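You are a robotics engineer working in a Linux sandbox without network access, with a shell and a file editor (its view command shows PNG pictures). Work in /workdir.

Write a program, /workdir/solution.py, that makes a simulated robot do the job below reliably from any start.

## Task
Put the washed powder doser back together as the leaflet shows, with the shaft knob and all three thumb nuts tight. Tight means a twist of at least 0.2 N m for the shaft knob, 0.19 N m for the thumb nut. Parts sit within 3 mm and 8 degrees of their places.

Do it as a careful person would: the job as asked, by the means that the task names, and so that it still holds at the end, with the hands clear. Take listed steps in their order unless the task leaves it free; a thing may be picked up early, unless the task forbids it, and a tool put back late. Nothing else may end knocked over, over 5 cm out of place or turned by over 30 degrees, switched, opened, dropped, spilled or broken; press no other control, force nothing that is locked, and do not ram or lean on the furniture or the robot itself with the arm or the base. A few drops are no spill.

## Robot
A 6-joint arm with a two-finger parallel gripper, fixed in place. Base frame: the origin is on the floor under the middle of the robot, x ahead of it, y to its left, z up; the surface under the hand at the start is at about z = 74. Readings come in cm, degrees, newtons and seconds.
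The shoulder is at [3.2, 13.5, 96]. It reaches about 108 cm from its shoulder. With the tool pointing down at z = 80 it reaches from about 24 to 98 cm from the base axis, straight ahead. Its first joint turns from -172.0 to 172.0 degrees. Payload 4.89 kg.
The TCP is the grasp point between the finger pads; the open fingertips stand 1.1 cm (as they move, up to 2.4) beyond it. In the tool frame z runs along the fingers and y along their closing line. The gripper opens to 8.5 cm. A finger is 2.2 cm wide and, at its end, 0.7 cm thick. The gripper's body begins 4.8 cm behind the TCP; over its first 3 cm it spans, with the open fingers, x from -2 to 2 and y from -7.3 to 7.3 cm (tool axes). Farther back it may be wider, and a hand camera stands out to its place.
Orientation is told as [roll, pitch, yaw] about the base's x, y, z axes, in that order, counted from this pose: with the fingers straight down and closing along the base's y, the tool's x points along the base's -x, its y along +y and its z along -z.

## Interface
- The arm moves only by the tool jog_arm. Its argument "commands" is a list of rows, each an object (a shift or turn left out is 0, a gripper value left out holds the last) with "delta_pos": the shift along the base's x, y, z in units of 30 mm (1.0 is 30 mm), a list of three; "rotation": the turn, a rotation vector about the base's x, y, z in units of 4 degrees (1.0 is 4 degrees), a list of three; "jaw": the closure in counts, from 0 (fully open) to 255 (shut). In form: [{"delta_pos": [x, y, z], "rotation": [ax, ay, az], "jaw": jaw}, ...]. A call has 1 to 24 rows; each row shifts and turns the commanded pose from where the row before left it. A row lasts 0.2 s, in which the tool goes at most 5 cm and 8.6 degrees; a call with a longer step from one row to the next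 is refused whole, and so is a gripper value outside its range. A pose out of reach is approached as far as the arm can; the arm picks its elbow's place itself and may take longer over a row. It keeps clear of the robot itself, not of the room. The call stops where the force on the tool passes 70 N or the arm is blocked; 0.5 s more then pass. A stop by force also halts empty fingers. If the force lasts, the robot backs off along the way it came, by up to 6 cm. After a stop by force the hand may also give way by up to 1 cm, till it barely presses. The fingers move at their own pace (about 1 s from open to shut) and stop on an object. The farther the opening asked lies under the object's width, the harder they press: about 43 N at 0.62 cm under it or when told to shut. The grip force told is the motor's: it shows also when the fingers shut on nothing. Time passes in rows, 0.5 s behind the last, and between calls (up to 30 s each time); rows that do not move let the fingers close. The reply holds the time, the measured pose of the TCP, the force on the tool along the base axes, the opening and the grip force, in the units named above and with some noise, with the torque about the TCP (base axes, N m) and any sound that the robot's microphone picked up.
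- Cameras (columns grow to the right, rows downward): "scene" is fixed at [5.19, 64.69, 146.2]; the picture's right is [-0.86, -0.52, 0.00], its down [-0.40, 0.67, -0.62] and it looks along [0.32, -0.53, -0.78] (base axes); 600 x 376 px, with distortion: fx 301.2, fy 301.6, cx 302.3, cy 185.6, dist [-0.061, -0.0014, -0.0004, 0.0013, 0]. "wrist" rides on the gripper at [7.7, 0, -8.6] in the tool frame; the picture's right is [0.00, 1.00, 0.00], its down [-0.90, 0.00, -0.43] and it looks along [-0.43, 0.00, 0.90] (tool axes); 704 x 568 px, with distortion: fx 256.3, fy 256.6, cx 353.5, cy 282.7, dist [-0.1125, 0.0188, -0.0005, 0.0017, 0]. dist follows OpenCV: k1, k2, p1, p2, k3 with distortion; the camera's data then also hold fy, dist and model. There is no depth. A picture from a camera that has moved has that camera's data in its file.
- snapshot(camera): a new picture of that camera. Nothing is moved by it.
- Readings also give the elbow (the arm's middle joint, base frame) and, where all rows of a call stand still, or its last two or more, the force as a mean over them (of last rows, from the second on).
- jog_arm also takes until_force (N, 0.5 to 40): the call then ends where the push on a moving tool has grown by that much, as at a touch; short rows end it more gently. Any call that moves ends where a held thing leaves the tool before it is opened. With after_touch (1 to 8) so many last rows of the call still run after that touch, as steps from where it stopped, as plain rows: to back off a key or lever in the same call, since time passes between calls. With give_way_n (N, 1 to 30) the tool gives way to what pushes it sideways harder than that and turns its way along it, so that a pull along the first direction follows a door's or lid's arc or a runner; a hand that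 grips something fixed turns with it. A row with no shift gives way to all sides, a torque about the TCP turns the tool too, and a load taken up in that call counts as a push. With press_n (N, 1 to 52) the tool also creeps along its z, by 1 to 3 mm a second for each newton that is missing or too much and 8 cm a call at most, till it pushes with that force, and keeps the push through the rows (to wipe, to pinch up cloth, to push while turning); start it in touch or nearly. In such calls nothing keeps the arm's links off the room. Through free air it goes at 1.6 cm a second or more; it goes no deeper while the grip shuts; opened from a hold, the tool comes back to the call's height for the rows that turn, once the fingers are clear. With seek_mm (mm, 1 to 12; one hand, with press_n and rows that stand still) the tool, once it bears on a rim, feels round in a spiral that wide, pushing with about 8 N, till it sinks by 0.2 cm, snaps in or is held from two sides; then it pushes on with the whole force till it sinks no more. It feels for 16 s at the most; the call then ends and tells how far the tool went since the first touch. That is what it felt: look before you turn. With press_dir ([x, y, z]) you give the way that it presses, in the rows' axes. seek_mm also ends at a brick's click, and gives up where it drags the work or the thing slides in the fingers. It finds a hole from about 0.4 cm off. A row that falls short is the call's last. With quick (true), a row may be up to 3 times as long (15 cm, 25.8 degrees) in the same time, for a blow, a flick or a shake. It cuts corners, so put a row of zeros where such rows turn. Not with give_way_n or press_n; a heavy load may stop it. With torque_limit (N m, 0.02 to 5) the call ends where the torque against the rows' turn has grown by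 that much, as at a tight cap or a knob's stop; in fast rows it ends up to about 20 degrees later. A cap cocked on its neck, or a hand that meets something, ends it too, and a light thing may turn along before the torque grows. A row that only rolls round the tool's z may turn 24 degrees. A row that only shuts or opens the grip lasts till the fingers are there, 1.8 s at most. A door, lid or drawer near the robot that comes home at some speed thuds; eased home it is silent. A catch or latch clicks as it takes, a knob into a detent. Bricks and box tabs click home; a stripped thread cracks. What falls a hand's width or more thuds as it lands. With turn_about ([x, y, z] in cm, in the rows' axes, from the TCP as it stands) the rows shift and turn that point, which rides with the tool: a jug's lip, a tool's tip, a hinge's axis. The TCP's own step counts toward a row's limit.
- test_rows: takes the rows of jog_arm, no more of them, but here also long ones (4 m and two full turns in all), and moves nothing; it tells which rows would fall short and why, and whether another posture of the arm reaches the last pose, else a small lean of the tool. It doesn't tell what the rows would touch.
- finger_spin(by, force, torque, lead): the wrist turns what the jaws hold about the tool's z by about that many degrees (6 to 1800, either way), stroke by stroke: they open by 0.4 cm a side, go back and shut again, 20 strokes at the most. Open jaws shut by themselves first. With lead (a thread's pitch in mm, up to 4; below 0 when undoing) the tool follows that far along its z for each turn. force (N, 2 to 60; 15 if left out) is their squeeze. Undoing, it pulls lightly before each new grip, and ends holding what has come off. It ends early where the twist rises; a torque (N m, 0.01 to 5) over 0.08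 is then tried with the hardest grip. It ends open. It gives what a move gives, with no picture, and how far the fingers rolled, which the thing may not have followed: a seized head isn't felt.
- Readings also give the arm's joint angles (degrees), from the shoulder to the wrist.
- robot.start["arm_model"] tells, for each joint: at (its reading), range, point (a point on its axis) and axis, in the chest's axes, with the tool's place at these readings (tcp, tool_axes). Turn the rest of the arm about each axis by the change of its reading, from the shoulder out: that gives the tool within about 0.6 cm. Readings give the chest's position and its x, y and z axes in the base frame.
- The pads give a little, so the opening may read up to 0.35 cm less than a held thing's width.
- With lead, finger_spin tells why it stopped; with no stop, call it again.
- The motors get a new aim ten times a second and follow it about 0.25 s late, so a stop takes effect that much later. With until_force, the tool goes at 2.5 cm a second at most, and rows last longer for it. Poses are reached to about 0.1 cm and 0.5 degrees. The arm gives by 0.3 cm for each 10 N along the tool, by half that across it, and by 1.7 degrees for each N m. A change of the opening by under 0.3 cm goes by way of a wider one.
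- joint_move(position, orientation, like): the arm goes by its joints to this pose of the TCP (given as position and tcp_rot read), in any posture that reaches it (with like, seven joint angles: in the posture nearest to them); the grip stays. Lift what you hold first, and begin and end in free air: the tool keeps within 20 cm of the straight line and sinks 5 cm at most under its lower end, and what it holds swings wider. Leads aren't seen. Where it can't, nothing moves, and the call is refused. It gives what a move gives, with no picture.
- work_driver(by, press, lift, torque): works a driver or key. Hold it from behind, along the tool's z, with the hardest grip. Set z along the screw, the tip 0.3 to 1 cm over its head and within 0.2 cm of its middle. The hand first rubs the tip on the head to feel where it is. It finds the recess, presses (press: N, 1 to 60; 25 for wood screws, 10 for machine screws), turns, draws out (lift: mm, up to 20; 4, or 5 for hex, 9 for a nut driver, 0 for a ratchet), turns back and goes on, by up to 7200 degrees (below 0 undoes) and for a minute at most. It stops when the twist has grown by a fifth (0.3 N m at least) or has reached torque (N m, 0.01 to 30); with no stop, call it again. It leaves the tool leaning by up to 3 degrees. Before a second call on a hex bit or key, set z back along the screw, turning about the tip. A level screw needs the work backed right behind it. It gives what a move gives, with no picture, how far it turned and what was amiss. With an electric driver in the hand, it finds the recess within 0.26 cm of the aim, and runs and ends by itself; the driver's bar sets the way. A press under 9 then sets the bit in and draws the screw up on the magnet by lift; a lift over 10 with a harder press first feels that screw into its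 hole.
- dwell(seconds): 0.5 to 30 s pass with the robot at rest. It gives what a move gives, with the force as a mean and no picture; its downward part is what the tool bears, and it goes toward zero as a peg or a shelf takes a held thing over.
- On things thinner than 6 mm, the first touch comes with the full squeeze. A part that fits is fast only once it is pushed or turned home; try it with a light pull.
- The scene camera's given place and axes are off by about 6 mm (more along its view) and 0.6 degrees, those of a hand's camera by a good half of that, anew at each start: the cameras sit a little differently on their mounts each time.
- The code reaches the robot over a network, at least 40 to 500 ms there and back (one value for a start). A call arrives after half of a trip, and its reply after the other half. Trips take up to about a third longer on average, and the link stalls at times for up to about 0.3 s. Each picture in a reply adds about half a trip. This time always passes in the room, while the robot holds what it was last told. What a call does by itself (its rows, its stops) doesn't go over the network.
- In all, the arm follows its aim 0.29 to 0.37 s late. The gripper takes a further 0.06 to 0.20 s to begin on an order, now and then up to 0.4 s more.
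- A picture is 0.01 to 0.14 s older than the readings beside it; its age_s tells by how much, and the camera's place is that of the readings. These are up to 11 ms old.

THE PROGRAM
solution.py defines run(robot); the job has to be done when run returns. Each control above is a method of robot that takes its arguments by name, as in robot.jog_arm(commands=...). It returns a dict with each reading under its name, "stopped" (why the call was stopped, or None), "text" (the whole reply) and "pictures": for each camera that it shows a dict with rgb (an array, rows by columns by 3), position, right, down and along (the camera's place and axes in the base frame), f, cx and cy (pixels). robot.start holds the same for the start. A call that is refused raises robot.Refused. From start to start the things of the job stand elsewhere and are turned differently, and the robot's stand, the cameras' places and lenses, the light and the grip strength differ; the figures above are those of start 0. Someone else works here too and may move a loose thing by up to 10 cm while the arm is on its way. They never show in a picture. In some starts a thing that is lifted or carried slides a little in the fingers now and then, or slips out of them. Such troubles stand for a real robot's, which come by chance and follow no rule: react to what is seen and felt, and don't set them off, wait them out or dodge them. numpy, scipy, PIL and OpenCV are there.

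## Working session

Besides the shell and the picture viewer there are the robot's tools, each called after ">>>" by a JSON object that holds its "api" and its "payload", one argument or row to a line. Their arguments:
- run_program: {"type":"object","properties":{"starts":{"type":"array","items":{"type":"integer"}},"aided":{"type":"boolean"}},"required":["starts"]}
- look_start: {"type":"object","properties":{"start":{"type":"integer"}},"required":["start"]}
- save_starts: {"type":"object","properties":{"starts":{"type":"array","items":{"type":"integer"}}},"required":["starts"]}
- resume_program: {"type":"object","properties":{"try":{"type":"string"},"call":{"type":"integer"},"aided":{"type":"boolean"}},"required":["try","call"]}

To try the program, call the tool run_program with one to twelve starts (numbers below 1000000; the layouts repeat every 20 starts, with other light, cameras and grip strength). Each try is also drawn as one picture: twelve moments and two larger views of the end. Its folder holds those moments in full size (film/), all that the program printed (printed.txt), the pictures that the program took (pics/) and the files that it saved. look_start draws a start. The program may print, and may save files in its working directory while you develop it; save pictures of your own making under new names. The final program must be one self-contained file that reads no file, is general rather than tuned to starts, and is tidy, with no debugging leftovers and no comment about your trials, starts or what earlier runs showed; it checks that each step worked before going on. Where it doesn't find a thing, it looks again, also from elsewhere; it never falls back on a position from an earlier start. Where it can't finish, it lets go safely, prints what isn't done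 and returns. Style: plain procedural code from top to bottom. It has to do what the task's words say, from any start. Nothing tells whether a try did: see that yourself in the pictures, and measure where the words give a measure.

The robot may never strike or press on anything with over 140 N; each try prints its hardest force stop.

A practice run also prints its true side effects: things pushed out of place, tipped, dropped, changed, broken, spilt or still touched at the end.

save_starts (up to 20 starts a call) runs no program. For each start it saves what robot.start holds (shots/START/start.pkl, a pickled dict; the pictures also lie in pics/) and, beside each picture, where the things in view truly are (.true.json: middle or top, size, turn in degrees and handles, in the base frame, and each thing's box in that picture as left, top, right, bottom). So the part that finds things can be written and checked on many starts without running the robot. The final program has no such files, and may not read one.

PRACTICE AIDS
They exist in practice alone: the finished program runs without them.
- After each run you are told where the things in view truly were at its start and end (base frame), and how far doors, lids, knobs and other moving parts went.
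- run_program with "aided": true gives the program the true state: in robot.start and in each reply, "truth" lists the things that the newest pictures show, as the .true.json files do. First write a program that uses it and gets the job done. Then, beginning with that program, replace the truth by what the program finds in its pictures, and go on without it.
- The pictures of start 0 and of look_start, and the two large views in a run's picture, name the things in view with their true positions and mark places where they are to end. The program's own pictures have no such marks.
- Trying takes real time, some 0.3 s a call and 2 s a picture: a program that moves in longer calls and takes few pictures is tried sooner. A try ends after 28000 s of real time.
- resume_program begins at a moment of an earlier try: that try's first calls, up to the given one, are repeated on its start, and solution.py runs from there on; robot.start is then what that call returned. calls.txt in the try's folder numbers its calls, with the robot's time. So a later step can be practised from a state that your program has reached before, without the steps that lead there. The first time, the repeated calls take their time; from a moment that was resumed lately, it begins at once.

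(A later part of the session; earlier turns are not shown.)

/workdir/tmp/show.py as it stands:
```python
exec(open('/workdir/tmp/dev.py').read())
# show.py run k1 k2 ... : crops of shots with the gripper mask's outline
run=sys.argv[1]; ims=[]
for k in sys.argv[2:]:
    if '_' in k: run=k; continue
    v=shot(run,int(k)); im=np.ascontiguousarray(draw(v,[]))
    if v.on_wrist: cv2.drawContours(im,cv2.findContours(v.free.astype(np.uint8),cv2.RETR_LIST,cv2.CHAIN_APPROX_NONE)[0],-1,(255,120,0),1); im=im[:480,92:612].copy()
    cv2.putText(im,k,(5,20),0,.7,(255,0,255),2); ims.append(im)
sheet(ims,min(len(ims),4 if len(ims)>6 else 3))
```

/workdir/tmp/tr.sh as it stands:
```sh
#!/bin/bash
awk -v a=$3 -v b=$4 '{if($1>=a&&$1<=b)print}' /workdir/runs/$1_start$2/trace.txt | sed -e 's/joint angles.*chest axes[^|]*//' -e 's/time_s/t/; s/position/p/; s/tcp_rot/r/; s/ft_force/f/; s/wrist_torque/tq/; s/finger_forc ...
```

>>> {"api": "run_program", "payload": {
  "starts": [29,38,31,34,35,39]
}}

```text
start 29: the program ran to its end; ended at 1312 s after 582 calls; force stops 0; side effects: none; picture: runs/018_start29/film.png
truly, at the start (base frame, cm): white dosing disc middle [50.9, -5.0, 75.3], turned -135.0 degrees; blue dosing disc middle [23.4, -30.3, 75.1], turned 77.0 degrees; dosing sleeve middle [28.5, -16.3, 76.3], turned -35.0 degrees; dosing sleeve middle [61.0, -26.2, 76.3], turned 111.0 degrees; dosing sleeve middle [58.8, -16.2, 76.3], turned 49.0 degrees; dosing sleeve middle [78.9, -9.9, 76.3], turned 138.0 degrees; dosing sleeve middle [49.6, -19.6, 76.3], turned -147.0 degrees; dosing sleeve middle [66.6, -15.9, 76.3], turned -69.0 degrees; spacer ring middle [76.1, 7.5, 74.6], turned -37.0 degrees; powder wiper middle [30.5, -46.6, 75.7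], turned -100.0 degrees; hopper bridge middle [39.1, -18.9, 74.5], turned -45.0 degrees; steel hopper middle [38.1, -54.8, 79.6], turned 147.0 degrees; lump screen middle [13.8, -66.0, 75.5], turned -39.0 degrees; hopper lid middle [13.3, -45.2, 75.5], turned -127.0 degrees; shaft knob middle [60.6, 3.4, 75.1], turned 82.0 degrees; thumb nut middle [69.2, -20.8, 74.8], turned -27.0 degrees
truly, at the end (base frame, cm): white dosing disc middle [48.8, -34.7, 79.9], turned -136.0 degrees; blue dosing disc middle [48.8, -34.7, 83.5], turned 104.0 degrees; dosing sleeve middle [45.4, -31.2, 80.9], turned -4.0 degrees; dosing sleeve middle [47.5, -39.3, 80.9], turned 74.0 degrees; dosing sleeve middle [44.1, -35.8, 80.9], turned 36.0 degrees; dosing sleeve middle [53.4, -33.4, 80.9], turned 138.0 degrees; dosing sleeve middle [50.0, -30.0, 80.9], turned -144.0 degrees; powder wiper middle [50.9, -26.9, 84.5], turned -135.0 degrees; hopper bridge middle [52.1, -38.0, 85.7], turned -135.0 degrees; steel hopper middle [52.1, -38.0, 89.0], turned 163.0 degrees; hopper lid middle [52.1, -38.1, 95.5], turned -67.0 degrees; shaft knob middle [48.8, -34.7, 85.7], turned 177.0 degrees; thumb nut middle [59.2, -31.0, 87.0], turned 98.0 degrees; thumb nut middle [45.1, -45.1, 87.0], turned -141.0 degrees; thumb nut middle [53.0, -24.8, 86.5], turned 101.0 degrees; wiper rest middle [29.8, -45.8, 74.8], turned -150.0 degrees
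ring: the move ended early (stopped in row 12: the held thing left the tool; the commanded pose is now the measured one)
sleeve: the move ended early (stopped in row 8: the held thing left the tool; the commanded pose is now the measured one)
The doser is assembled.

start 38: the program ran to its end; ended at 1460 s after 535 calls; force stops 0; side effects: none; picture: runs/018_start38/film.png
truly, at the start (base frame, cm): white dosing disc middle [62.0, -32.8, 75.3], turned -130.0 degrees; blue dosing disc middle [28.7, -70.1, 75.1], turned -136.0 degrees; dosing sleeve middle [37.4, -51.5, 76.3], turned 77.0 degrees; dosing sleeve middle [74.6, -42.9, 76.3], turned 137.0 degrees; dosing sleeve middle [70.4, -52.3, 76.3], turned 167.0 degrees; dosing sleeve middle [83.2, -49.2, 76.3], turned -142.0 degrees; dosing sleeve middle [80.0, -34.6, 76.3], turned 109.0 degrees; dosing sleeve middle [63.1, -50.3, 76.3], turned -20.0 degrees; spacer ring middle [72.0, -59.0, 74.6], turned 139.0 degrees; powder wiper middle [48.5, -79.6, 75.6], turned 12.0 degrees; hopper bridge middle [47.7, -57.0, 74.5], turned 27.0 degrees; steel hopper middle [46.0, -92.2, 80.2], turned -141.0 degrees; lump screen middle [17.8, -94.6, 75.5], turned -55.0 degrees; hopper lid middle [11.6, -83.1, 75.5], turned -158.0 degrees; shaft knob middle [67.7, -20.5, 75.1], turned 89.0 degrees; thumb nut middle [77.7, -26.2, 74.8], turned -103.0 degrees
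truly, at the end (base frame, cm): white dosing disc middle [59.4, -66.5, 79.9], turned -136.0 degrees; blue dosing disc middle [59.4, -66.5, 83.5], turned -136.0 degrees; dosing sleeve middle [64.1, -65.3, 80.9], turned 46.0 degrees; dosing sleeve middle [60.8, -61.9, 80.9], turned 121.0 degrees; dosing sleeve middle [58.0, -71.0, 80.9], turned -7.0 degrees; dosing sleeve middle [56.0, -63.0, 80.9], turned -128.0 degrees; dosing sleeve middle [54.7, -67.6, 80.9], turned 17.0 degrees; dosing sleeve middle [62.7, -69.9, 80.9], turned 24.0 degrees; powder wiper middle [48.5, -79.6, 75.6], turned 12.0 degrees; hopper bridge middle [47.7, -57.0, 74.5], turned 27.0 degrees; steel hopper middle [46.0, -92.2, 80.2], turned -141.0 degrees; lump screen middle [17.8, -94.6, 75.5], turned -55.0 degrees; hopper lid middle [11.6, -83.1, 75.5], turned -158.0 degrees; shaft knob middle [59.4, -66.5, 85.7], turned -77.0 degrees; thumb nut middle [67.7, -47.1, 74.8], turned 105.0 degrees; thumb nut middle [88.1, -42.7, 74.8], turned -40.0 degrees
sleeve: the move ended early (stopped in row 8: the held thing left the tool; the commanded pose is now the measured one)
knob: the move ended early (stopped in row 18: the held thing left the tool; the commanded pose is now the measured one)
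wiper: the fingers met something on their way down
wiper: the fingers met something on their way down
wiper: the fingers met something on their way down
wiper: the fingers met something on their way down
wiper: the fingers met something on their way down
wiper: the fingers met something on their way down
wiper: the fingers met something on their way down
Stopped: the wiper couldn't be fitted.
Not done: the wiper isn't fitted, the nut isn't fitted, the bridge isn't fitted, the nut isn't fitted, the nut isn't fitted, the hopper isn't fitted, the screen isn't fitted, the lid isn't fitted.

start 31: the program ran to its end; ended at 1399 s after 585 calls; force stops 0; side effects: none; picture: runs/018_start31/film.png
truly, at the start (base frame, cm): white dosing disc middle [53.8, -2.9, 75.3], turned -132.0 degrees; blue dosing disc middle [21.3, -33.7, 75.1], turned -126.0 degrees; dosing sleeve middle [68.6, -9.5, 76.3], turned 170.0 degrees; dosing sleeve middle [41.5, 0.2, 76.3], turned -136.0 degrees; dosing sleeve middle [72.1, 13.3, 76.3], turned -93.0 degrees; dosing sleeve middle [75.5, -2.8, 76.3], turned 121.0 degrees; dosing sleeve middle [61.5, -15.6, 76.3], turned 156.0 degrees; dosing sleeve middle [73.4, -16.3, 76.3], turned 91.0 degrees; spacer ring middle [59.2, 7.7, 74.6], turned 108.0 degrees; powder wiper middle [35.6, -42.2, 75.6], turned 128.0 degrees; hopper bridge middle [32.0, -11.2, 74.5], turned 47.0 degrees; steel hopper middle [43.0, -52.2, 79.6], turned -19.0 degrees; lump screen middle [40.1, -24.1, 75.5], turned 84.0 degrees; hopper lid middle [9.8, -54.4, 75.5], turned -108.0 degrees; shaft knob middle [85.9, -3.7, 75.1], turned 28.0 degrees; thumb nut middle [66.1, 19.5, 74.8], turned -151.0 degrees
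truly, at the end (base frame, cm): white dosing disc middle [52.3, -31.2, 79.9], turned -135.0 degrees; blue dosing disc middle [52.3, -31.1, 83.5], turned -76.0 degrees; dosing sleeve middle [53.6, -26.6, 80.9], turned 124.0 degrees; dosing sleeve middle [49.0, -27.7, 80.9], turned -136.0 degrees; dosing sleeve middle [51.0, -35.7, 80.9], turned -154.0 degrees; dosing sleeve middle [47.6, -32.4, 80.9], turned 16.0 degrees; dosing sleeve middle [57.0, -30.0, 80.9], turned 151.0 degrees; powder wiper middle [54.4, -23.4, 84.5], turned -134.0 degrees; hopper bridge middle [55.6, -34.5, 85.7], turned -135.0 degrees; steel hopper middle [55.7, -34.5, 89.0], turned -2.0 degrees; hopper lid middle [55.6, -34.6, 95.5], turned -63.0 degrees; shaft knob middle [52.3, -31.1, 85.7], turned 116.0 degrees; thumb nut middle [48.6, -41.6, 87.0], turned -69.0 degrees; thumb nut middle [62.8, -27.4, 87.0], turned 134.0 degrees; thumb nut middle [56.6, -21.2, 86.5], turned -136.0 degrees; wiper rest middle [35.5, -40.8, 74.8], turned -137.0 degrees
lid: it wasn't found
The doser is assembled.

start 34: the program ran to its end; ended at 2372 s after 911 calls; force stops 0; side effects: none; picture: runs/018_start34/film.png
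truly, at the start (base frame, cm): white dosing disc middle [51.4, -24.7, 75.3], turned -42.0 degrees; blue dosing disc middle [34.7, -35.5, 75.1], turned -166.0 degrees; dosing sleeve middle [67.4, -18.7, 76.3], turned -159.0 degrees; dosing sleeve middle [72.7, -8.8, 76.3], turned 122.0 degrees; dosing sleeve middle [59.2, -11.5, 76.3], turned -19.0 degrees; dosing sleeve middle [85.0, 3.6, 76.3], turned -108.0 degrees; dosing sleeve middle [73.0, -29.0, 76.3], turned -41.0 degrees; dosing sleeve middle [54.7, -6.2, 76.3], turned -76.0 degrees; spacer ring middle [75.6, 11.2, 74.6], turned -70.0 degrees; powder wiper middle [25.3, -73.2, 75.1], turned 130.0 degrees; hopper bridge middle [61.6, -59.6, 74.5], turned 167.0 degrees; steel hopper middle [36.9, -63.7, 80.2], turned -126.0 degrees; lump screen middle [14.3, -61.7, 75.5], turned 153.0 degrees; hopper lid middle [23.0, -50.1, 75.5], turned -25.0 degrees; shaft knob middle [66.5, -4.2, 75.1], turned -44.0 degrees; thumb nut middle [78.9, -4.4, 74.8], turned -31.0 degrees
truly, at the end (base frame, cm): white dosing disc middle [59.4, -38.2, 79.9], turned -77.0 degrees; blue dosing disc middle [59.4, -38.2, 83.5], turned -137.0 degrees; dosing sleeve middle [64.1, -37.1, 80.9], turned 110.0 degrees; dosing sleeve middle [54.7, -39.2, 80.9], turned 12.0 degrees; dosing sleeve middle [60.8, -33.6, 80.9], turned -49.0 degrees; dosing sleeve middle [58.0, -42.8, 80.9], turned 160.0 degrees; dosing sleeve middle [56.2, -34.6, 80.9], turned -48.0 degrees; powder wiper middle [61.5, -30.5, 84.5], turned -135.0 degrees; hopper bridge middle [62.8, -41.6, 85.7], turned 45.0 degrees; steel hopper middle [62.7, -41.6, 89.0], turned -94.0 degrees; hopper lid middle [62.8, -41.7, 95.5], turned 16.0 degrees; shaft knob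 middle [59.4, -38.2, 85.7], turned 55.0 degrees; thumb nut middle [63.6, -28.3, 86.5], turned 103.0 degrees; thumb nut middle [55.7, -48.6, 87.0], turned 12.0 degrees; thumb nut middle [69.9, -34.5, 87.0], turned -28.0 degrees; leaflet middle [92.4, -35.9, 87.3], turned -140.0 degrees
sleeve: it isn't where it was
nut: the fingers met something on their way down
nut: the fingers met something on their way down
nut: the fingers met something on their way down
nut: the fingers met something on their way down
nut: the fingers met something on their way down
nut: the fingers met something on their way down
nut: the fingers met something on their way down
nut: the fingers met something on their way down
nut: the fingers met something on their way down
nut: the fingers met something on their way down
nut: the fingers met something on their way down
nut: the fingers met something on their way down
nut: the fingers met something on their way down
The doser is assembled.

start 35: the program ran to its end; ended at 1387 s after 629 calls; force stops 0; side effects: none; picture: runs/018_start35/film.png
truly, at the start (base frame, cm): white dosing disc middle [59.5, -1.3, 75.3], turned -133.0 degrees; blue dosing disc middle [24.3, -37.9, 75.1], turned -16.0 degrees; dosing sleeve middle [77.7, -22.4, 76.3], turned -150.0 degrees; dosing sleeve middle [69.8, 8.9, 76.3], turned -137.0 degrees; dosing sleeve middle [69.2, -23.7, 76.3], turned -55.0 degrees; dosing sleeve middle [89.6, -5.8, 76.3], turned 22.0 degrees; dosing sleeve middle [67.3, -45.1, 76.3], turned 43.0 degrees; dosing sleeve middle [64.7, -20.7, 76.3], turned 55.0 degrees; spacer ring middle [78.3, -5.4, 74.6], turned 149.0 degrees; powder wiper middle [38.5, -47.6, 75.7], turned -135.0 degrees; hopper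 bridge middle [45.5, -22.4, 74.5], turned 10.0 degrees; steel hopper middle [48.7, -50.7, 79.6], turned -56.0 degrees; lump screen middle [20.9, -73.9, 75.5], turned -52.0 degrees; hopper lid middle [8.7, -50.4, 75.5], turned 21.0 degrees; shaft knob middle [91.1, 8.1, 75.1], turned -38.0 degrees; thumb nut middle [63.3, 12.0, 74.8], turned -147.0 degrees
truly, at the end (base frame, cm): white dosing disc middle [55.9, -34.7, 79.9], turned 166.0 degrees; blue dosing disc middle [55.9, -34.7, 83.5], turned -14.0 degrees; dosing sleeve middle [52.4, -31.2, 80.9], turned -149.0 degrees; dosing sleeve middle [54.7, -39.3, 80.9], turned 134.0 degrees; dosing sleeve middle [57.1, -30.0, 80.9], turned -69.0 degrees; dosing sleeve middle [51.3, -35.9, 80.9], turned -82.0 degrees; dosing sleeve middle [60.5, -33.4, 80.9], turned 102.0 degrees; powder wiper middle [58.0, -26.9, 84.5], turned -135.0 degrees; hopper bridge middle [59.2, -38.1, 85.7], turned -135.0 degrees; steel hopper middle [59.2, -38.1, 89.0], turned -17.0 degrees; hopper lid middle [59.1, -38.0, 95.5], turned 81.0 degrees; shaft knob middle [55.9, -34.7, 85.7], turned 55.0 degrees; thumb nut middle [60.1, -24.8, 86.5], turned -79.0 degrees; thumb nut middle [52.2, -45.1, 87.0], turned -24.0 degrees; thumb nut middle [66.3, -31.0, 87.0], turned -122.0 degrees; wiper rest middle [38.5, -47.6, 74.8], turned -135.0 degrees
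hopper: it doesn't go onto its seat
The doser is assembled.

start 39: the program ran to its end; ended at 1104 s after 494 calls; force stops 0; side effects: none; picture: runs/018_start39/film.png
truly, at the start (base frame, cm): white dosing disc middle [54.4, -8.5, 75.3], turned -135.0 degrees; blue dosing disc middle [23.3, -40.5, 75.1], turned 48.0 degrees; dosing sleeve middle [70.8, 5.6, 76.3], turned -65.0 degrees; dosing sleeve middle [65.3, -47.5, 76.3], turned -119.0 degrees; dosing sleeve middle [78.3, -20.9, 76.3], turned 109.0 degrees; dosing sleeve middle [74.4, -9.8, 76.3], turned 118.0 degrees; dosing sleeve middle [64.8, -22.6, 76.3], turned 105.0 degrees; dosing sleeve middle [72.5, -3.3, 76.3], turned 44.0 degrees; spacer ring middle [78.7, -6.1, 74.6], turned -142.0 degrees; powder wiper middle [14.9, -51.2, 75.1], turned -32.0 degrees; hopper bridge middle [39.5, -24.0, 74.5], turned -145.0 degrees; steel hopper middle [55.2, -55.5, 79.6], turned 105.0 degrees; lump screen middle [23.8, -73.5, 75.5], turned 151.0 degrees; hopper lid middle [4.0, -54.8, 75.5], turned 162.0 degrees; shaft knob middle [65.1, 12.7, 75.1], turned -62.0 degrees; thumb nut middle [31.0, -22.1, 74.8], turned -129.0 degrees
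truly, at the end (base frame, cm): white dosing disc middle [52.3, -38.2, 79.9], turned -135.0 degrees; blue dosing disc middle [52.3, -38.2, 83.5], turned 105.0 degrees; dosing sleeve middle [51.0, -42.9, 80.9], turned -123.0 degrees; dosing sleeve middle [53.6, -33.6, 80.9], turned 78.0 degrees; dosing sleeve middle [48.9, -34.9, 80.9], turned 103.0 degrees; dosing sleeve middle [57.0, -37.0, 80.9], turned 15.0 degrees; dosing sleeve middle [47.7, -39.5, 80.9], turned -61.0 degrees; powder wiper middle [54.4, -30.5, 84.5], turned -134.0 degrees; hopper bridge middle [55.7, -41.6, 85.7], turned 45.0 degrees; steel hopper middle [55.7, -41.6, 89.0], turned 104.0 degrees; hopper lid middle [55.6, -41.6, 95.5], turned -138.0 degrees; shaft knob middle [52.3, -38.2, 85.7], turned -6.0 degrees; thumb nut middle [56.6, -28.3, 86.5], turned 42.0 degrees; thumb nut middle [62.8, -34.5, 87.0], turned 178.0 degrees; thumb nut middle [48.6, -48.6, 87.0], turned -146.0 degrees; wiper rest middle [33.2, -48.8, 74.8], turned -135.0 degrees
The doser is assembled.
```

```bash
cd /workdir; grep -n -E "HITCH|take wiper|down |plan wiper|detour|remeasure wiper|recognise wiper" runs/018_start38/log.txt | tail -70 | cut -c1-190
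```

```text
151:[158 t386 p50] down [-0.04 -0.02 -0.09] [ 1.  -0.2 -0.4]
171:[177 t422 p55] down [-0.06 -0.02  0.07] [ 0.8 -0.4 -0.5]
185:[189 t445 p58] detour 1.03
194:[201 t472 p62] down [-0.02 -0.03  0.04] [ 1.  -0.4 -0.1]
211:[221 t527 p68] down [-0.07 -0.05  0.01] [-0.1 -0.4  0.7]
233:[240 t570 p73] down [-0.07 -0.02  0.01] [-0.2  0.  -1. ]
252:[258 t604 p78] down [-0.05  0.03 -0.14] [ 0.4 -0.4  0.4]
256:[263 t614 p79] HITCH knob the move ended early (stopped in row 18: the held thing left the tool; the commanded pose is now the measured one) [ 63.2 -45.6  92. ] 0.01
273:[285 t681 p87] down [-0.12  0.11  0.1 ] [-0.4 -0.8  0.4]
311:[338 t806 p89] plan wiper -inf
312:[338 t806 p89] detour -0.49
313:[338 t806 p89] take wiper [ 48.5 -79.5  75.5] tilt 8 grip [2.21 0.22 2.4 ] 2.7 lean 0
317:[347 t832 p92] remeasure wiper [ 0.01 -0.    0.07] [-1.   1.7 -0.8] 0.71
319:[349 t834 p93] remeasure wiper [ 0.   -0.01 -0.02] [-0.9 -0.1 -0.1] 0.89
321:[351 t838 p93] down [0.02 0.01 1.34] [ 0.5 -0.4 -0.2]
323:[353 t842 p93] HITCH wiper the fingers met something on their way down [ 51.  -78.9  85.8] 4.47
327:[361 t861 p96] recognise wiper [ 48.6 -79.6  74. ] -> [ 48.4 -79.4  75.5] tilt 11 0.93
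331:[368 t895 p99] recognise wiper [ 48.4 -79.4  75.5] -> [ 48.4 -79.5  75.5] tilt 10 0.85
333:[368 t895 p99] plan wiper -inf
334:[368 t895 p99] detour -0.63
335:[368 t895 p99] take wiper [ 48.4 -79.5  75.5] tilt 10 grip [2.13 0.28 2.38] 2.81 lean 0
339:[377 t928 p102] remeasure wiper [ 0.04 -0.09 -0.09] [-3.4 -1.9  0.7] 0.88
341:[379 t931 p103] remeasure wiper [0.   0.01 0.01] [-1.3 -0.1 -0. ] 0.85
343:[381 t936 p103] down [-0.12  0.08  1.15] [-0.5  0.1  0.9]
345:[383 t939 p103] HITCH wiper the fingers met something on their way down [ 50.6 -78.6  85.8] 4.58
349:[391 t958 p106] recognise wiper [ 48.6 -79.6  74. ] -> [ 48.4 -79.5  75.5] tilt 10 0.93
353:[398 t989 p109] recognise wiper [ 48.4 -79.5  75.5] -> [ 48.4 -79.5  75.5] tilt 10 0.85
355:[398 t989 p109] plan wiper -inf
356:[398 t989 p109] detour -0.83
357:[398 t989 p109] take wiper [ 48.4 -79.5  75.5] tilt 10 grip [2.14 0.29 2.38] 2.81 lean 0
361:[407 t1024 p112] remeasure wiper [ 0.06 -0.07 -0.07] [-4.1 -0.9  0.1] 0.87
363:[409 t1026 p113] remeasure wiper [-0. -0.  0.] [ 0.3 -0.2  0.1] 0.76
365:[411 t1030 p113] down [-0.04 -0.02  1.22] [0.1 0.6 1.2]
367:[413 t1034 p113] HITCH wiper the fingers met something on their way down [ 50.6 -78.8  85.8] 4.57
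371:[421 t1054 p116] recognise wiper [ 48.6 -79.6  74. ] -> [ 48.4 -79.5  75.5] tilt 9 0.95
375:[428 t1086 p119] recognise wiper [ 48.4 -79.5  75.5] -> [ 48.4 -79.5  75.5] tilt 10 0.86
377:[428 t1086 p119] plan wiper -inf
378:[428 t1086 p119] detour -0.96
379:[428 t1086 p119] take wiper [ 48.4 -79.5  75.5] tilt 10 grip [2.14 0.3  2.38] 2.81 lean 0
383:[437 t1127 p122] remeasure wiper [ 0.02 -0.05 -0.02] [-2.  -0.7  0.2] 0.72
385:[439 t1129 p123] remeasure wiper [-0.02 -0.01  0.06] [-1.6  0.1  0.2] 0.85
387:[441 t1133 p123] down [-0.02  0.01  1.21] [-1.   1.1  0.5]
389:[443 t1137 p123] HITCH wiper the fingers met something on their way down [ 50.8 -78.8  85.9] 4.61
393:[451 t1156 p126] recognise wiper [ 48.5 -79.6  74. ] -> [ 48.4 -79.5  75.4] tilt 10 0.93
397:[458 t1193 p129] recognise wiper [ 48.4 -79.5  75.4] -> [ 48.4 -79.5  75.6] tilt 10 0.85
399:[458 t1193 p129] plan wiper -inf
400:[458 t1193 p129] detour -0.96
401:[458 t1193 p129] take wiper [ 48.4 -79.5  75.6] tilt 10 grip [2.13 0.3  2.38] 2.81 lean 0
405:[467 t1234 p132] remeasure wiper [ 0.07 -0.11 -0.13] [-5.8 -1.5  0.5] 0.89
407:[469 t1236 p133] remeasure wiper [-0. -0. -0.] [-0.2 -0.3  0.1] 0.81
409:[471 t1241 p133] down [-0.    0.03  1.2 ] [-0.4  0.5 -0.3]
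411:[473 t1245 p133] HITCH wiper the fingers met something on their way down [ 50.7 -78.5  85.8] 4.55
415:[481 t1264 p136] recognise wiper [ 48.6 -79.6  74. ] -> [ 48.4 -79.4  75.5] tilt 11 0.93
419:[488 t1300 p139] recognise wiper [ 48.4 -79.4  75.5] -> [ 48.5 -79.5  75.5] tilt 10 0.83
421:[488 t1300 p139] plan wiper -inf
422:[488 t1300 p139] detour -1.34
423:[488 t1300 p139] take wiper [ 48.5 -79.5  75.5] tilt 10 grip [2.14 0.29 2.41] 2.37 lean 0
427:[497 t1340 p142] remeasure wiper [ 0.04 -0.11 -0.08] [-6.7 -2.   0.7] 0.86
429:[499 t1342 p143] remeasure wiper [-0.01  0.02 -0.  ] [ 0.8  0.2 -0.1] 0.67
431:[501 t1347 p143] down [ 0.11 -0.03  1.18] [-0.7 -0.7 -0.3]
433:[503 t1351 p143] HITCH wiper the fingers met something on their way down [ 50.7 -78.5  85.8] 4.17
437:[511 t1370 p146] recognise wiper [ 48.6 -79.6  74. ] -> [ 48.4 -79.5  75.5] tilt 10 0.94
441:[518 t1403 p149] recognise wiper [ 48.4 -79.5  75.5] -> [ 48.4 -79.5  75.5] tilt 10 0.84
443:[518 t1403 p149] plan wiper -inf
444:[518 t1403 p149] detour -1.14
445:[518 t1403 p149] take wiper [ 48.4 -79.5  75.5] tilt 10 grip [2.13 0.3  2.38] 2.82 lean 0
449:[527 t1445 p152] remeasure wiper [ 0.06 -0.08 -0.11] [-4.1 -1.4  0.3] 0.86
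451:[529 t1447 p153] remeasure wiper [-0.02  0.04  0.04] [1.  0.3 0.1] 0.78
453:[531 t1452 p153] down [-0.15 -0.1   1.18] [-0.1 -0.1  0.6]
455:[533 t1455 p153] HITCH wiper the fingers met something on their way down [ 50.5 -78.9  85.8] 4.62
```

```bash
cd /workdir && grep -n -E "HITCH|take nut|down |plan nut|detour|remeasure nut|recognise nut|laid|shut" runs/018_start34/log.txt | sed -n '/nut/,$p' | cut -c1-170 | head -130
```

```text
277:[291 t686 p79] plan nut 1.15
278:[291 t686 p79] take nut [ 69.4 -25.2  74. ] tilt 0 grip [-0.   -0.    2.85] 2.4 lean 0
280:[295 t696 p80] remeasure nut [-0.01  0.03  0.  ] [ 0.  0. -0.] 0.86
282:[297 t699 p81] remeasure nut [0.02 0.01 0.  ] [ 0.  0. -0.] 0.93
284:[299 t703 p81] down [-0.07 -0.08  0.52] [0.  0.1 1.5]
286:[301 t707 p81] HITCH nut the fingers met something on their way down [ 69.4 -25.2  84.3] 4.19
294:[314 t736 p87] recognise nut [ 63.7 -28.3  87. ] -> [ 63.4 -28.5  87.3] tilt 60 0.13
298:[321 t758 p90] recognise nut [ 69.4 -25.2  74.8] -> [ 69.5 -25.2  74.8] tilt 2 0.95
302:[328 t784 p93] recognise nut [ 69.5 -25.2  74.8] -> [ 69.5 -25.2  74.8] tilt 2 0.86
304:[328 t784 p93] plan nut 1.13
305:[328 t784 p93] take nut [ 69.5 -25.2  74. ] tilt 0 grip [-0.   -0.    2.85] 2.4 lean 0
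307:[332 t801 p94] remeasure nut [-0.03  0.02  0.  ] [ 0.  0. -0.] 0.9
309:[334 t804 p95] remeasure nut [ 0.01 -0.    0.  ] [ 0.  0. -0.] 0.97
311:[336 t808 p95] down [ 0.04 -0.07  0.5 ] [0.1 0.8 1.4]
313:[338 t812 p95] HITCH nut the fingers met something on their way down [ 69.5 -25.4  84.3] 4.21
321:[351 t841 p101] recognise nut [ 63.7 -28.3  87. ] -> [ 63.8 -28.4  87.2] tilt 44 0.13
325:[358 t864 p104] recognise nut [ 69.5 -25.2  74.8] -> [ 69.5 -25.2  74.8] tilt 2 0.9
329:[365 t893 p107] recognise nut [ 69.5 -25.2  74.8] -> [ 69.5 -25.2  74.8] tilt 2 0.81
331:[365 t893 p107] plan nut 1.01
332:[365 t893 p107] take nut [ 69.5 -25.2  74. ] tilt 0 grip [-0.    0.    2.85] 2.4 lean 0
334:[369 t910 p108] remeasure nut [-0.08 -0.01  0.  ] [ 0.  0. -0.] 0.86
336:[371 t912 p109] remeasure nut [0.01 0.03 0.  ] [ 0.  0. -0.] 0.93
338:[373 t916 p109] down [ 0.15 -0.29  0.49] [-0.4  0.5  1.2]
340:[375 t920 p109] HITCH nut the fingers met something on their way down [ 69.6 -25.3  84.1] 4.21
348:[388 t949 p115] recognise nut [ 63.7 -28.3  87. ] -> [ 63.8 -28.4  87.3] tilt 44 0.15
352:[395 t973 p118] recognise nut [ 69.5 -25.2  74.8] -> [ 69.5 -25.2  74.8] tilt 2 0.88
356:[402 t1001 p121] recognise nut [ 69.5 -25.2  74.8] -> [ 69.5 -25.2  74.8] tilt 1 0.82
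358:[402 t1001 p121] plan nut 1.16
359:[402 t1001 p121] take nut [79.  -4.4 74. ] tilt 0 grip [ 0.   -0.    2.85] 2.4 lean 0
361:[405 t1013 p122] remeasure nut [ 0.03 -0.02  0.  ] [ 0.  0. -0.] 0.79
363:[407 t1015 p123] remeasure nut [-0.02  0.01  0.  ] [ 0.  0. -0.] 0.93
365:[409 t1019 p123] down [ 0.17  0.09 -0.04] [-0.4  0.7 -0.3]
366:[411 t1022 p123] shut 2.5 37.4 [ 0.16  0.09 -0.03] [-0.9 -0.7  0.1]
367:[412 t1022 p124] remeasure nut [0.02 0.12 0.  ] [ 0.  0. -0.] 1.0
403:[457 t1143 p127] down [ 0.03 -0.04  0.03] [ 0.5 -0.6  0.2]
404:[459 t1146 p127] shut 0.94 37.3 [-0.07 -0.04  0.02] [0.1 0.1 0.9]
425:[477 t1182 p132] plan nut 1.15
426:[477 t1182 p132] take nut [ 69.5 -25.2  74. ] tilt 0 grip [-0.   -0.    2.85] 2.4 lean 0
428:[480 t1188 p133] remeasure nut [-0.04  0.    0.  ] [ 0.  0. -0.] 0.86
430:[482 t1190 p134] remeasure nut [ 0.02 -0.    0.  ] [ 0.  0. -0.] 0.97
432:[484 t1195 p134] down [ 0.01 -0.01  0.47] [0.6 0.2 1.1]
434:[486 t1199 p134] HITCH nut the fingers met something on their way down [ 69.4 -25.2  84.3] 4.1
438:[493 t1213 p137] recognise nut [ 69.5 -25.2  74.8] -> [ 69.4 -25.2  74.7] tilt 4 0.94
442:[500 t1244 p140] recognise nut [ 69.4 -25.2  74.7] -> [ 69.5 -25.2  74.8] tilt 3 0.8
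444:[500 t1244 p140] plan nut 1.07
445:[500 t1244 p140] take nut [ 69.5 -25.2  74. ] tilt 0 grip [-0.   -0.    2.85] 2.4 lean 0
447:[504 t1262 p141] remeasure nut [-0.08  0.04  0.  ] [ 0.  0. -0.] 0.9
449:[506 t1265 p142] remeasure nut [ 0.03 -0.01  0.  ] [ 0.  0. -0.] 0.97
451:[508 t1269 p142] down [-0.12  0.03  2.1 ] [ 0.6 -0.5  2.6]
453:[510 t1273 p142] HITCH nut the fingers met something on their way down [ 69.2 -25.   86.1] 4.2
457:[517 t1287 p145] recognise nut [ 69.5 -25.2  74.8] -> [ 69.5 -25.2  74.8] tilt 9 0.9
461:[524 t1317 p148] recognise nut [ 69.5 -25.2  74.8] -> [ 69.5 -25.2  74.8] tilt 6 0.83
463:[524 t1317 p148] plan nut 1.04
464:[524 t1317 p148] take nut [ 69.6 -25.3  74. ] tilt 0 grip [-0.    0.    2.85] 2.4 lean 0
466:[528 t1337 p149] remeasure nut [-0.12  0.08  0.  ] [ 0.  0. -0.] 0.9
468:[530 t1339 p150] remeasure nut [0.03 0.02 0.  ] [ 0.  0. -0.] 0.96
470:[532 t1343 p150] down [ 0.03 -0.05  0.47] [-0.4  1.   2.1]
472:[534 t1348 p150] HITCH nut the fingers met something on their way down [ 69.6 -25.3  84.3] 4.18
476:[541 t1362 p153] recognise nut [ 69.6 -25.3  74.8] -> [ 69.5 -25.2  74.8] tilt 2 0.88
480:[548 t1392 p156] recognise nut [ 69.5 -25.2  74.8] -> [ 69.5 -25.2  74.8] tilt 5 0.82
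482:[548 t1392 p156] plan nut 1.12
483:[548 t1392 p156] take nut [ 69.6 -25.2  74. ] tilt 0 grip [0.   0.   2.85] 2.4 lean 0
485:[552 t1410 p157] remeasure nut [-0.11  0.04  0.  ] [ 0.  0. -0.] 0.9
487:[554 t1413 p158] remeasure nut [0.02 0.   0.  ] [ 0.  0. -0.] 0.98
489:[556 t1417 p158] down [-0.01 -0.1   1.11] [ 0.6 -0.9 -0.4]
491:[558 t1421 p158] HITCH nut the fingers met something on their way down [ 69.3 -25.4  85. ] 4.2
495:[565 t1435 p161] recognise nut [ 69.6 -25.2  74.8] -> [ 69.5 -25.3  74.7] tilt 11 0.91
499:[572 t1465 p164] recognise nut [ 69.5 -25.3  74.7] -> [ 69.5 -25.2  74.8] tilt 4 0.82
501:[572 t1465 p164] plan nut 1.07
502:[572 t1465 p164] take nut [ 69.5 -25.2  74. ] tilt 0 grip [-0.    0.    2.85] 2.4 lean 0
504:[576 t1484 p165] remeasure nut [-0.11  0.01  0.  ] [ 0.  0. -0.] 0.83
506:[578 t1486 p166] remeasure nut [0.02 0.   0.  ] [ 0.  0. -0.] 0.96
508:[580 t1490 p166] down [-0.08 -0.14  2.09] [ 0.4 -0.6  1.6]
510:[582 t1494 p166] HITCH nut the fingers met something on their way down [ 69.3 -25.1  86. ] 4.2
514:[589 t1508 p169] recognise nut [ 69.5 -25.2  74.8] -> [ 69.5 -25.2  74.8] tilt 4 0.87
518:[596 t1537 p172] recognise nut [ 69.5 -25.2  74.8] -> [ 69.5 -25.2  74.8] tilt 1 0.81
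520:[596 t1537 p172] plan nut 1.14
521:[596 t1537 p172] take nut [66.8  3.4 74. ] tilt 0 grip [ 0.   -0.    2.85] 2.4 lean 0
523:[599 t1549 p173] remeasure nut [0.03 0.01 0.  ] [ 0.  0. -0.] 0.79
525:[601 t1552 p174] remeasure nut [-0.01  0.    0.  ] [ 0.  0. -0.] 0.93
527:[603 t1556 p174] down [-0.14 -0.03 -0.03] [-0.2 -0.1  0.3]
528:[605 t1559 p174] shut 2.48 37.4 [-0.14 -0.03 -0.02] [-0.1  0.3 -0.2]
529:[606 t1559 p175] remeasure nut [-0.03 -0.08  0.  ] [ 0.  0. -0.] 1.0
569:[659 t1690 p176] plan nut 1.15
570:[659 t1690 p176] take nut [ 69.5 -25.2  74. ] tilt 0 grip [ 0.   -0.    2.85] 2.4 lean 0
572:[663 t1701 p177] remeasure nut [-0.03  0.    0.  ] [ 0.  0. -0.] 0.93
574:[665 t1704 p178] remeasure nut [0.01 0.   0.  ] [ 0.  0. -0.] 0.96
576:[667 t1707 p178] down [0.08 0.04 1.99] [0.4 0.8 0.9]
578:[669 t1712 p178] HITCH nut the fingers met something on their way down [ 69.6 -25.   85.8] 4.2
582:[676 t1726 p181] recognise nut [ 69.5 -25.2  74.8] -> [ 69.4 -25.2  74.8] tilt 4 0.92
586:[683 t1753 p184] recognise nut [ 69.4 -25.2  74.8] -> [ 69.5 -25.2  74.8] tilt 2 0.82
588:[683 t1753 p184] plan nut 1.06
589:[683 t1753 p184] take nut [ 69.5 -25.2  74. ] tilt 0 grip [-0.    0.    2.85] 2.4 lean 0
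591:[687 t1772 p185] remeasure nut [-0.06  0.01  0.  ] [ 0.  0. -0.] 0.9
593:[689 t1774 p186] remeasure nut [0.03 0.03 0.  ] [ 0.  0. -0.] 0.96
595:[691 t1778 p186] down [-0.02 -0.12  2.1 ] [-1.  -0.1  2.3]
597:[693 t1782 p186] HITCH nut the fingers met something on their way down [ 69.4 -25.2  85.8] 4.21
601:[700 t1796 p189] recognise nut [ 69.5 -25.2  74.8] -> [ 69.5 -25.2  74.8] tilt 5 0.92
605:[707 t1826 p192] recognise nut [ 69.5 -25.2  74.8] -> [ 69.5 -25.2  74.8] tilt 3 0.81
607:[707 t1826 p192] plan nut 0.91
608:[707 t1826 p192] take nut [ 69.5 -25.2  74. ] tilt 0 grip [ 0.   -0.    2.85] 2.4 lean 0
610:[711 t1845 p193] remeasure nut [-0.05  0.03  0.  ] [ 0.  0. -0.] 0.9
612:[713 t1847 p194] remeasure nut [ 0.02 -0.01  0.  ] [ 0.  0. -0.] 0.96
614:[715 t1851 p194] down [-0.11 -0.32  2.09] [ 0.7 -0.7  1.9]
616:[717 t1855 p194] HITCH nut the fingers met something on their way down [ 69.3 -25.3  86. ] 4.22
620:[724 t1869 p197] recognise nut [ 69.5 -25.2  74.8] -> [ 69.4 -25.2  74.7] tilt 4 0.9
624:[731 t1898 p200] recognise nut [ 69.4 -25.2  74.7] -> [ 69.5 -25.2  74.8] tilt 2 0.81
626:[731 t1898 p200] plan nut 1.1
627:[731 t1898 p200] take nut [ 69.5 -25.2  74. ] tilt 0 grip [-0.   -0.    2.85] 2.4 lean 0
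629:[735 t1916 p201] remeasure nut [-0. -0.  0.] [ 0.  0. -0.] 0.79
631:[737 t1919 p202] remeasure nut [ 0.02 -0.01  0.  ] [ 0.  0. -0.] 0.96
633:[739 t1922 p202] down [-0.16 -0.08  2.12] [-1.1  0.1  2.3]
635:[741 t1926 p202] HITCH nut the fingers met something on their way down [ 69.5 -25.3  85.9] 4.19
639:[748 t1941 p205] recognise nut [ 69.5 -25.2  74.8] -> [ 69.4 -25.2  74.8] tilt 4 0.92
643:[755 t1970 p208] recognise nut [ 69.4 -25.2  74.8] -> [ 69.5 -25.2  74.7] tilt 3 0.81
645:[755 t1970 p208] plan nut 1.07
646:[755 t1970 p208] take nut [ 69.5 -25.2  74. ] tilt 0 grip [-0.    0.    2.85] 2.4 lean 0
648:[759 t1987 p209] remeasure nut [-0.04  0.04  0.  ] [ 0.  0. -0.] 0.79
650:[761 t1990 p210] remeasure nut [0.02 0.01 0.  ] [ 0.  0. -0.] 0.96
652:[763 t1994 p210] down [-0.13 -0.09  2.08] [0.  0.7 1. ]
654:[765 t1998 p210] HITCH nut the fingers met something on their way down [ 69.4 -25.3  86. ] 4.23
658:[772 t2012 p213] recognise nut [ 69.5 -25.2  74.8] -> [ 69.5 -25.2  74.8] tilt 1 0.88
662:[779 t2040 p216] recognise nut [ 69.5 -25.2  74.8] -> [ 69.5 -25.2  74.8] tilt 2 0.79
664:[779 t2040 p216] plan nut 0.71
665:[779 t2040 p216] detour 1.02
666:[779 t2040 p216] take nut [ 69.5 -25.2  74. ] tilt 0 grip [0.2  0.12 3.06] 2.4 lean 16
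668:[783 t2068 p217] remeasure nut [-0.31 -0.52  0.  ] [ 0.  0. -0.] 0.38
670:[785 t2071 p218] remeasure nut [0.29 0.56 0.  ] [ 0.  0. -0.] 1.0
672:[787 t2075 p218] down [ 0.05 -0.08  0.06] [ 1.5 -0.6  0.9]
673:[789 t2078 p218] shut 2.48 37.7 [ 0.06 -0.05  0.05] [-0.2 -0.4  0.6]
```

```bash
cd /workdir && tmp/tr.sh 018 34 296 301; echo; tmp/tr.sh 018 34 506 509; echo;  tmp/tr.sh 018 38 348 352; python3 tmp/show.py 018_start34 80 81 141 018_start38 91 92 93
```

```text
296 jog_arm 4 {} t: 698.8 | p: [69.3, -25.39, 80.56] | r: [-0.3, -0.2, -133.7] | f: [-0.1, 0.4, 1.3] |  tq: [0.0, 0.02, -0.03] | width: 3.34 | ff: 0.0 | 
297 snapshot 0 {'camera': 'wrist'} taken
298 jog_arm 3 {} t: 701.2 | p: [69.4, -25.31, 78.59] | r: [-0.1, 0.2, -133.7] | f: [0.2, -0.5, 1.0] |  tq: [0.01, 0.0, -0.01] | width: 3.34 | ff: 0.0 | 
299 jog_arm 4 {'until_force': 6} t: 703.1 | p: [69.39, -25.27, 77.37] | r: [-0.1, 0.0, -133.7] | f: [0.0, 0.1, 1.5] | tq: [-0.09, 0.09, 0.0] | width: 3.34 | ff: 0.1 | | stopped in row 4: the force on the tool changed by as much as was asked; the commanded pose
300 jog_arm 1 {} t: 704.5 | p: [69.39, -25.27, 77.39] | r: [-0.1, 0.0, -133.7] | f: [-0.5, -0.6, 0.7] |  tq: [-0.01, -0.01, -0.01] | width: 4.19 | ff: 0.0 | 
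301 jog_arm 9 {} t: 707.3 | p: [69.45, -25.24, 84.28] | r: [-0.1, 0.0, -133.7] | f: [-0.8, -0.3, -0.7] |  tq: [-0.01, -0.01, 0.02] | width: 4.19 | ff: 0.1 | 

506 snapshot 0 {'camera': 'wrist'} taken
507 jog_arm 3 {} t: 1267.3 | p: [69.27, -25.21, 78.93] | r: [0.0, -0.6, -133.2] | f: [-2.5, -0.7, 7.0] |  tq: [-0.22, 0.16, -0.03] | width: 3.28 | ff: 0.1 | 
508 jog_arm 4 {'until_force': 6} t: 1268.6 | p: [69.35, -25.18, 78.95] | r: [0.1, -0.5, -133.2] | f: [0.6, -0.5, 2.6] | tq: [-0.07, 0.12, 0.0] | width: 3.28 | ff: 0.1 | | stopped in row 3: the force on the tool changed by as much as was asked; the commanded po
509 jog_arm 1 {} t: 1270.0 | p: [69.34, -25.18, 78.94] | r: [0.0, -0.5, -133.2] | f: [-0.4, -0.8, 1.9] |  tq: [-0.08, 0.08, 0.05] | width: 4.2 | ff: 0.1 | 

348 jog_arm 4 {} t: 834.4 | p: [50.87, -78.98, 81.7] | r: [-0.1, 2.2, 23.5] | f: [-0.5, 0.2, 0.0] |  tq: [0.01, -0.04, -0.01] | width: 3.55 | ff: 0.1 | 
349 snapshot 0 {'camera': 'wrist'} taken
350 jog_arm 3 {} t: 837.0 | p: [50.84, -78.92, 79.76] | r: [-1.2, 2.4, 23.0] | f: [-0.2, 0.8, -0.2] |  tq: [0.02, 0.03, 0.0] | width: 3.55 | ff: 0.0 | 
351 jog_arm 4 {'until_force': 6} t: 838.4 | p: [50.84, -79.01, 79.08] | r: [-1.3, 2.3, 23.0] | f: [0.5, -0.4, -0.2] | tq: [0.0, -0.01, 0.01] | width: 3.55 | ff: 0.1 | | stopped in row 3: the force on the tool changed by as much as was asked; the commanded pose
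352 jog_arm 1 {} t: 839.7 | p: [50.84, -79.0, 79.08] | r: [-1.2, 2.3, 23.0] | f: [0.3, -0.5, 0.3] |  tq: [-0.01, 0.0, 0.0] | width: 4.47 | ff: 0.1 | 
```

View /workdir/tmp/v.png

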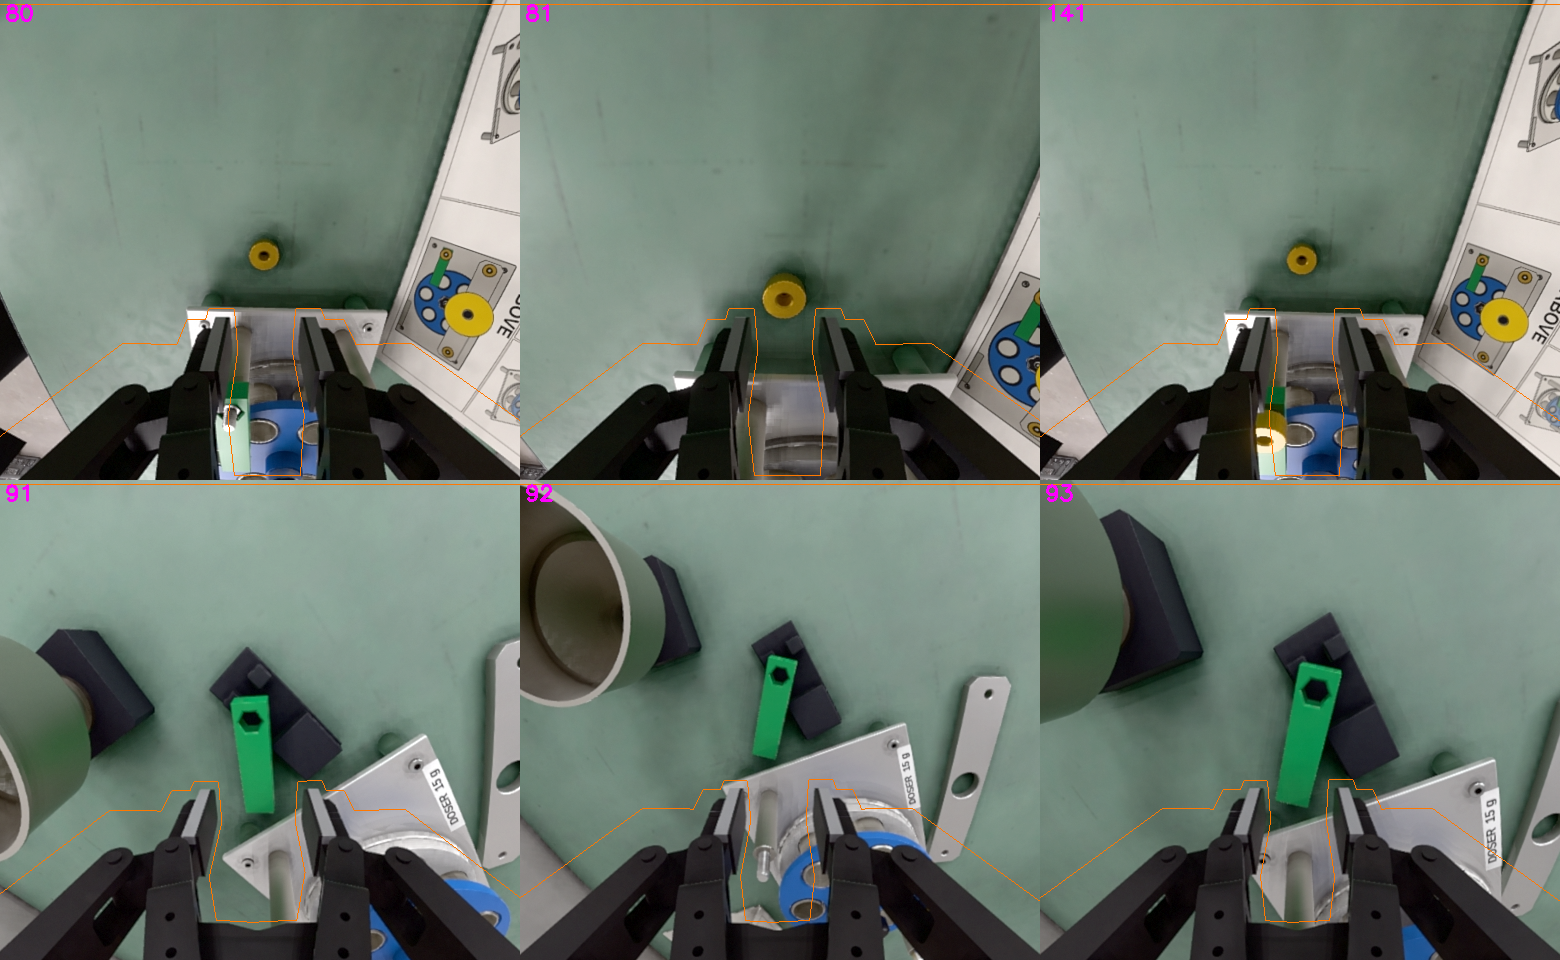

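```bash
cd /workdir && ls runs/018_start34/film runs/018_start34/ | head -40; cat tmp/dev.py | head -70
```

```text
runs/018_start34/:
calls.txt
film
film.png
log.txt
pics
printed.txt
shot_001.pkl
shot_002.pkl
shot_003.pkl
shot_004.pkl
shot_005.pkl
shot_006.pkl
shot_007.pkl
shot_008.pkl
shot_009.pkl
shot_010.pkl
shot_011.pkl
shot_012.pkl
shot_013.pkl
shot_014.pkl
shot_015.pkl
shot_016.pkl
shot_017.pkl
shot_018.pkl
shot_019.pkl
shot_020.pkl
shot_021.pkl
shot_022.pkl
shot_023.pkl
shot_024.pkl
shot_025.pkl
shot_026.pkl
shot_027.pkl
shot_028.pkl
shot_029.pkl
shot_030.pkl
shot_031.pkl
shot_032.pkl
shot_033.pkl
import sys, glob, pickle, json, types, time
import numpy as np, cv2
np.set_printoptions(suppress=True,precision=3,linewidth=200)
src=''.join(open(f).read() for f in sorted(glob.glob('/workdir/src/*.py')))
open('/workdir/tmp/cat.py','w').write(src)
exec(compile(src,'/workdir/tmp/cat.py','exec'))
S.mount=np.zeros(6); S.calibrated=False; S.held=None
def log(*a): print(*a)
def load(i): return pickle.load(open(f'/workdir/shots/{i}/start.pkl','rb'))
def truth(i):
    seen={}
    for c in ['scene','wrist']:
        for t in json.load(open(f'/workdir/shots/{i}/pics/000_{c}.true.json'))['things']: seen[(t['name'],tuple(t['centre']))]=t
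    return list(seen.values())
def sheet(ims,cols,name='/workdir/tmp/v.png'):
    ims=[np.clip(i,0,255).astype(np.uint8) for i in ims]
    h=max(i.shape[0] for i in ims); w=max(i.shape[1] for i in ims)
    ims=[cv2.copyMakeBorder(i,0,h-i.shape[0],0,w-i.shape[1],cv2.BORDER_CONSTANT) for i in ims]
    while len(ims)%cols: ims.append(np.zeros_like(ims[0]))
    cv2.imwrite(name,np.vstack([np.hstack(ims[k:k+cols]) for k in range(0,len(ims),cols)])[:,:,::-1])
S.pivot=np.array([6.,0,96])
def survey(i):
    f=sorted(glob.glob(f'/workdir/runs/*_start{i}/survey.pkl'))[-1]
    return pickle.load(open(f,'rb'))
def draw(v,items,s=1,crop=None):
    im=cv2.resize(np.clip(255*(v.image/255)**.8,0,255).astype(np.uint8),None,fx=s,fy=s,interpolation=cv2.INTER_CUBIC)
    for form,pose in items:
        for q in visible_edges(v,form,pose,S.mount)[1]: cv2.circle(im,tuple(((q+.5)*s*16-8).astype(int)),int(8*min(s,2)),(255,0,255),-1,cv2.LINE_AA,4)
    if crop is not None:
        x,y,h=crop; im=cv2.getRectSubPix(im,(int(2*h*s),int(2*h*s)),(float(x*s),float(y*s)))
    return im
CAL=pickle.load(open('/workdir/tmp/cal.pkl','rb'))
NAMES={'white dosing disc':'white disc','blue dosing disc':'blue disc','dosing sleeve':'sleeve','spacer ring':'ring','powder wiper':'wiper','hopper bridge':'bridge','steel hopper':'hopper','lump screen':'screen','hopper lid':'lid','shaft knob':'knob','thumb nut':'nut'}
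def setup(i):
    base,out=survey(i)
    S.base,S.mount=CAL[i]; S.calibrated=True
    views=[make_view(o['pic'],o['r']['width']) for o in out]
    seen={}
    for o in out:
        for t in o['truth'] or []:
            if t['name'] in NAMES: seen[(t['name'],round(t['centre'][0]),round(t['centre'][1]))]=t
    return views,list(seen.values())
def shot(run,k):
    d=pickle.load(open(glob.glob(f'/workdir/runs/{run}/shot_{k:03d}.pkl')[0],'rb'))
    S.mount=d['mount']; S.calibrated=True
    v=make_view({**d['pic'],'rgb':cv2.imdecode(d['pic']['rgb'],1)},d['width'] if d['cam']=='wrist' else None); v.d=d
    return v
def state(run,k=-1):
    f=sorted(glob.glob(f'/workdir/runs/{run}/state_*.pkl'),key=lambda f:int(f.split('_')[-1][:-4]))[k]
    vars(S).update(pickle.load(open(f,'rb')))
def upgrade():
    if hasattr(S,'fixtures'):
        f=S.fixtures; hold=(np.abs(f[:,2]-TABLE-np.round(f[:,2]-TABLE))>.05); S.holders=f[hold]; S.leaflet=f[~hold]; del S.fixtures
    S.tours=0
_state=state
def state(run,k=-1):
    if hasattr(S,'table'): del S.table
    _state(run,k)
    if hasattr(S,'table'): S.outline=ConvexHull(S.table.points).equations
_up=upgrade
def upgrade():
    _up()
    if hasattr(S,'table'): S.outline=ConvexHull(S.table.points).equations
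S.dice=np.random.default_rng(0); S.hitches=0
_up2=upgrade
def upgrade():
    _up2()
    if not hasattr(S,'table'): S.outline=ConvexHull(place(S.base,[(u,v,0) for u in (-32,38) for v in (-64,64)])[:,:2]).equations
```

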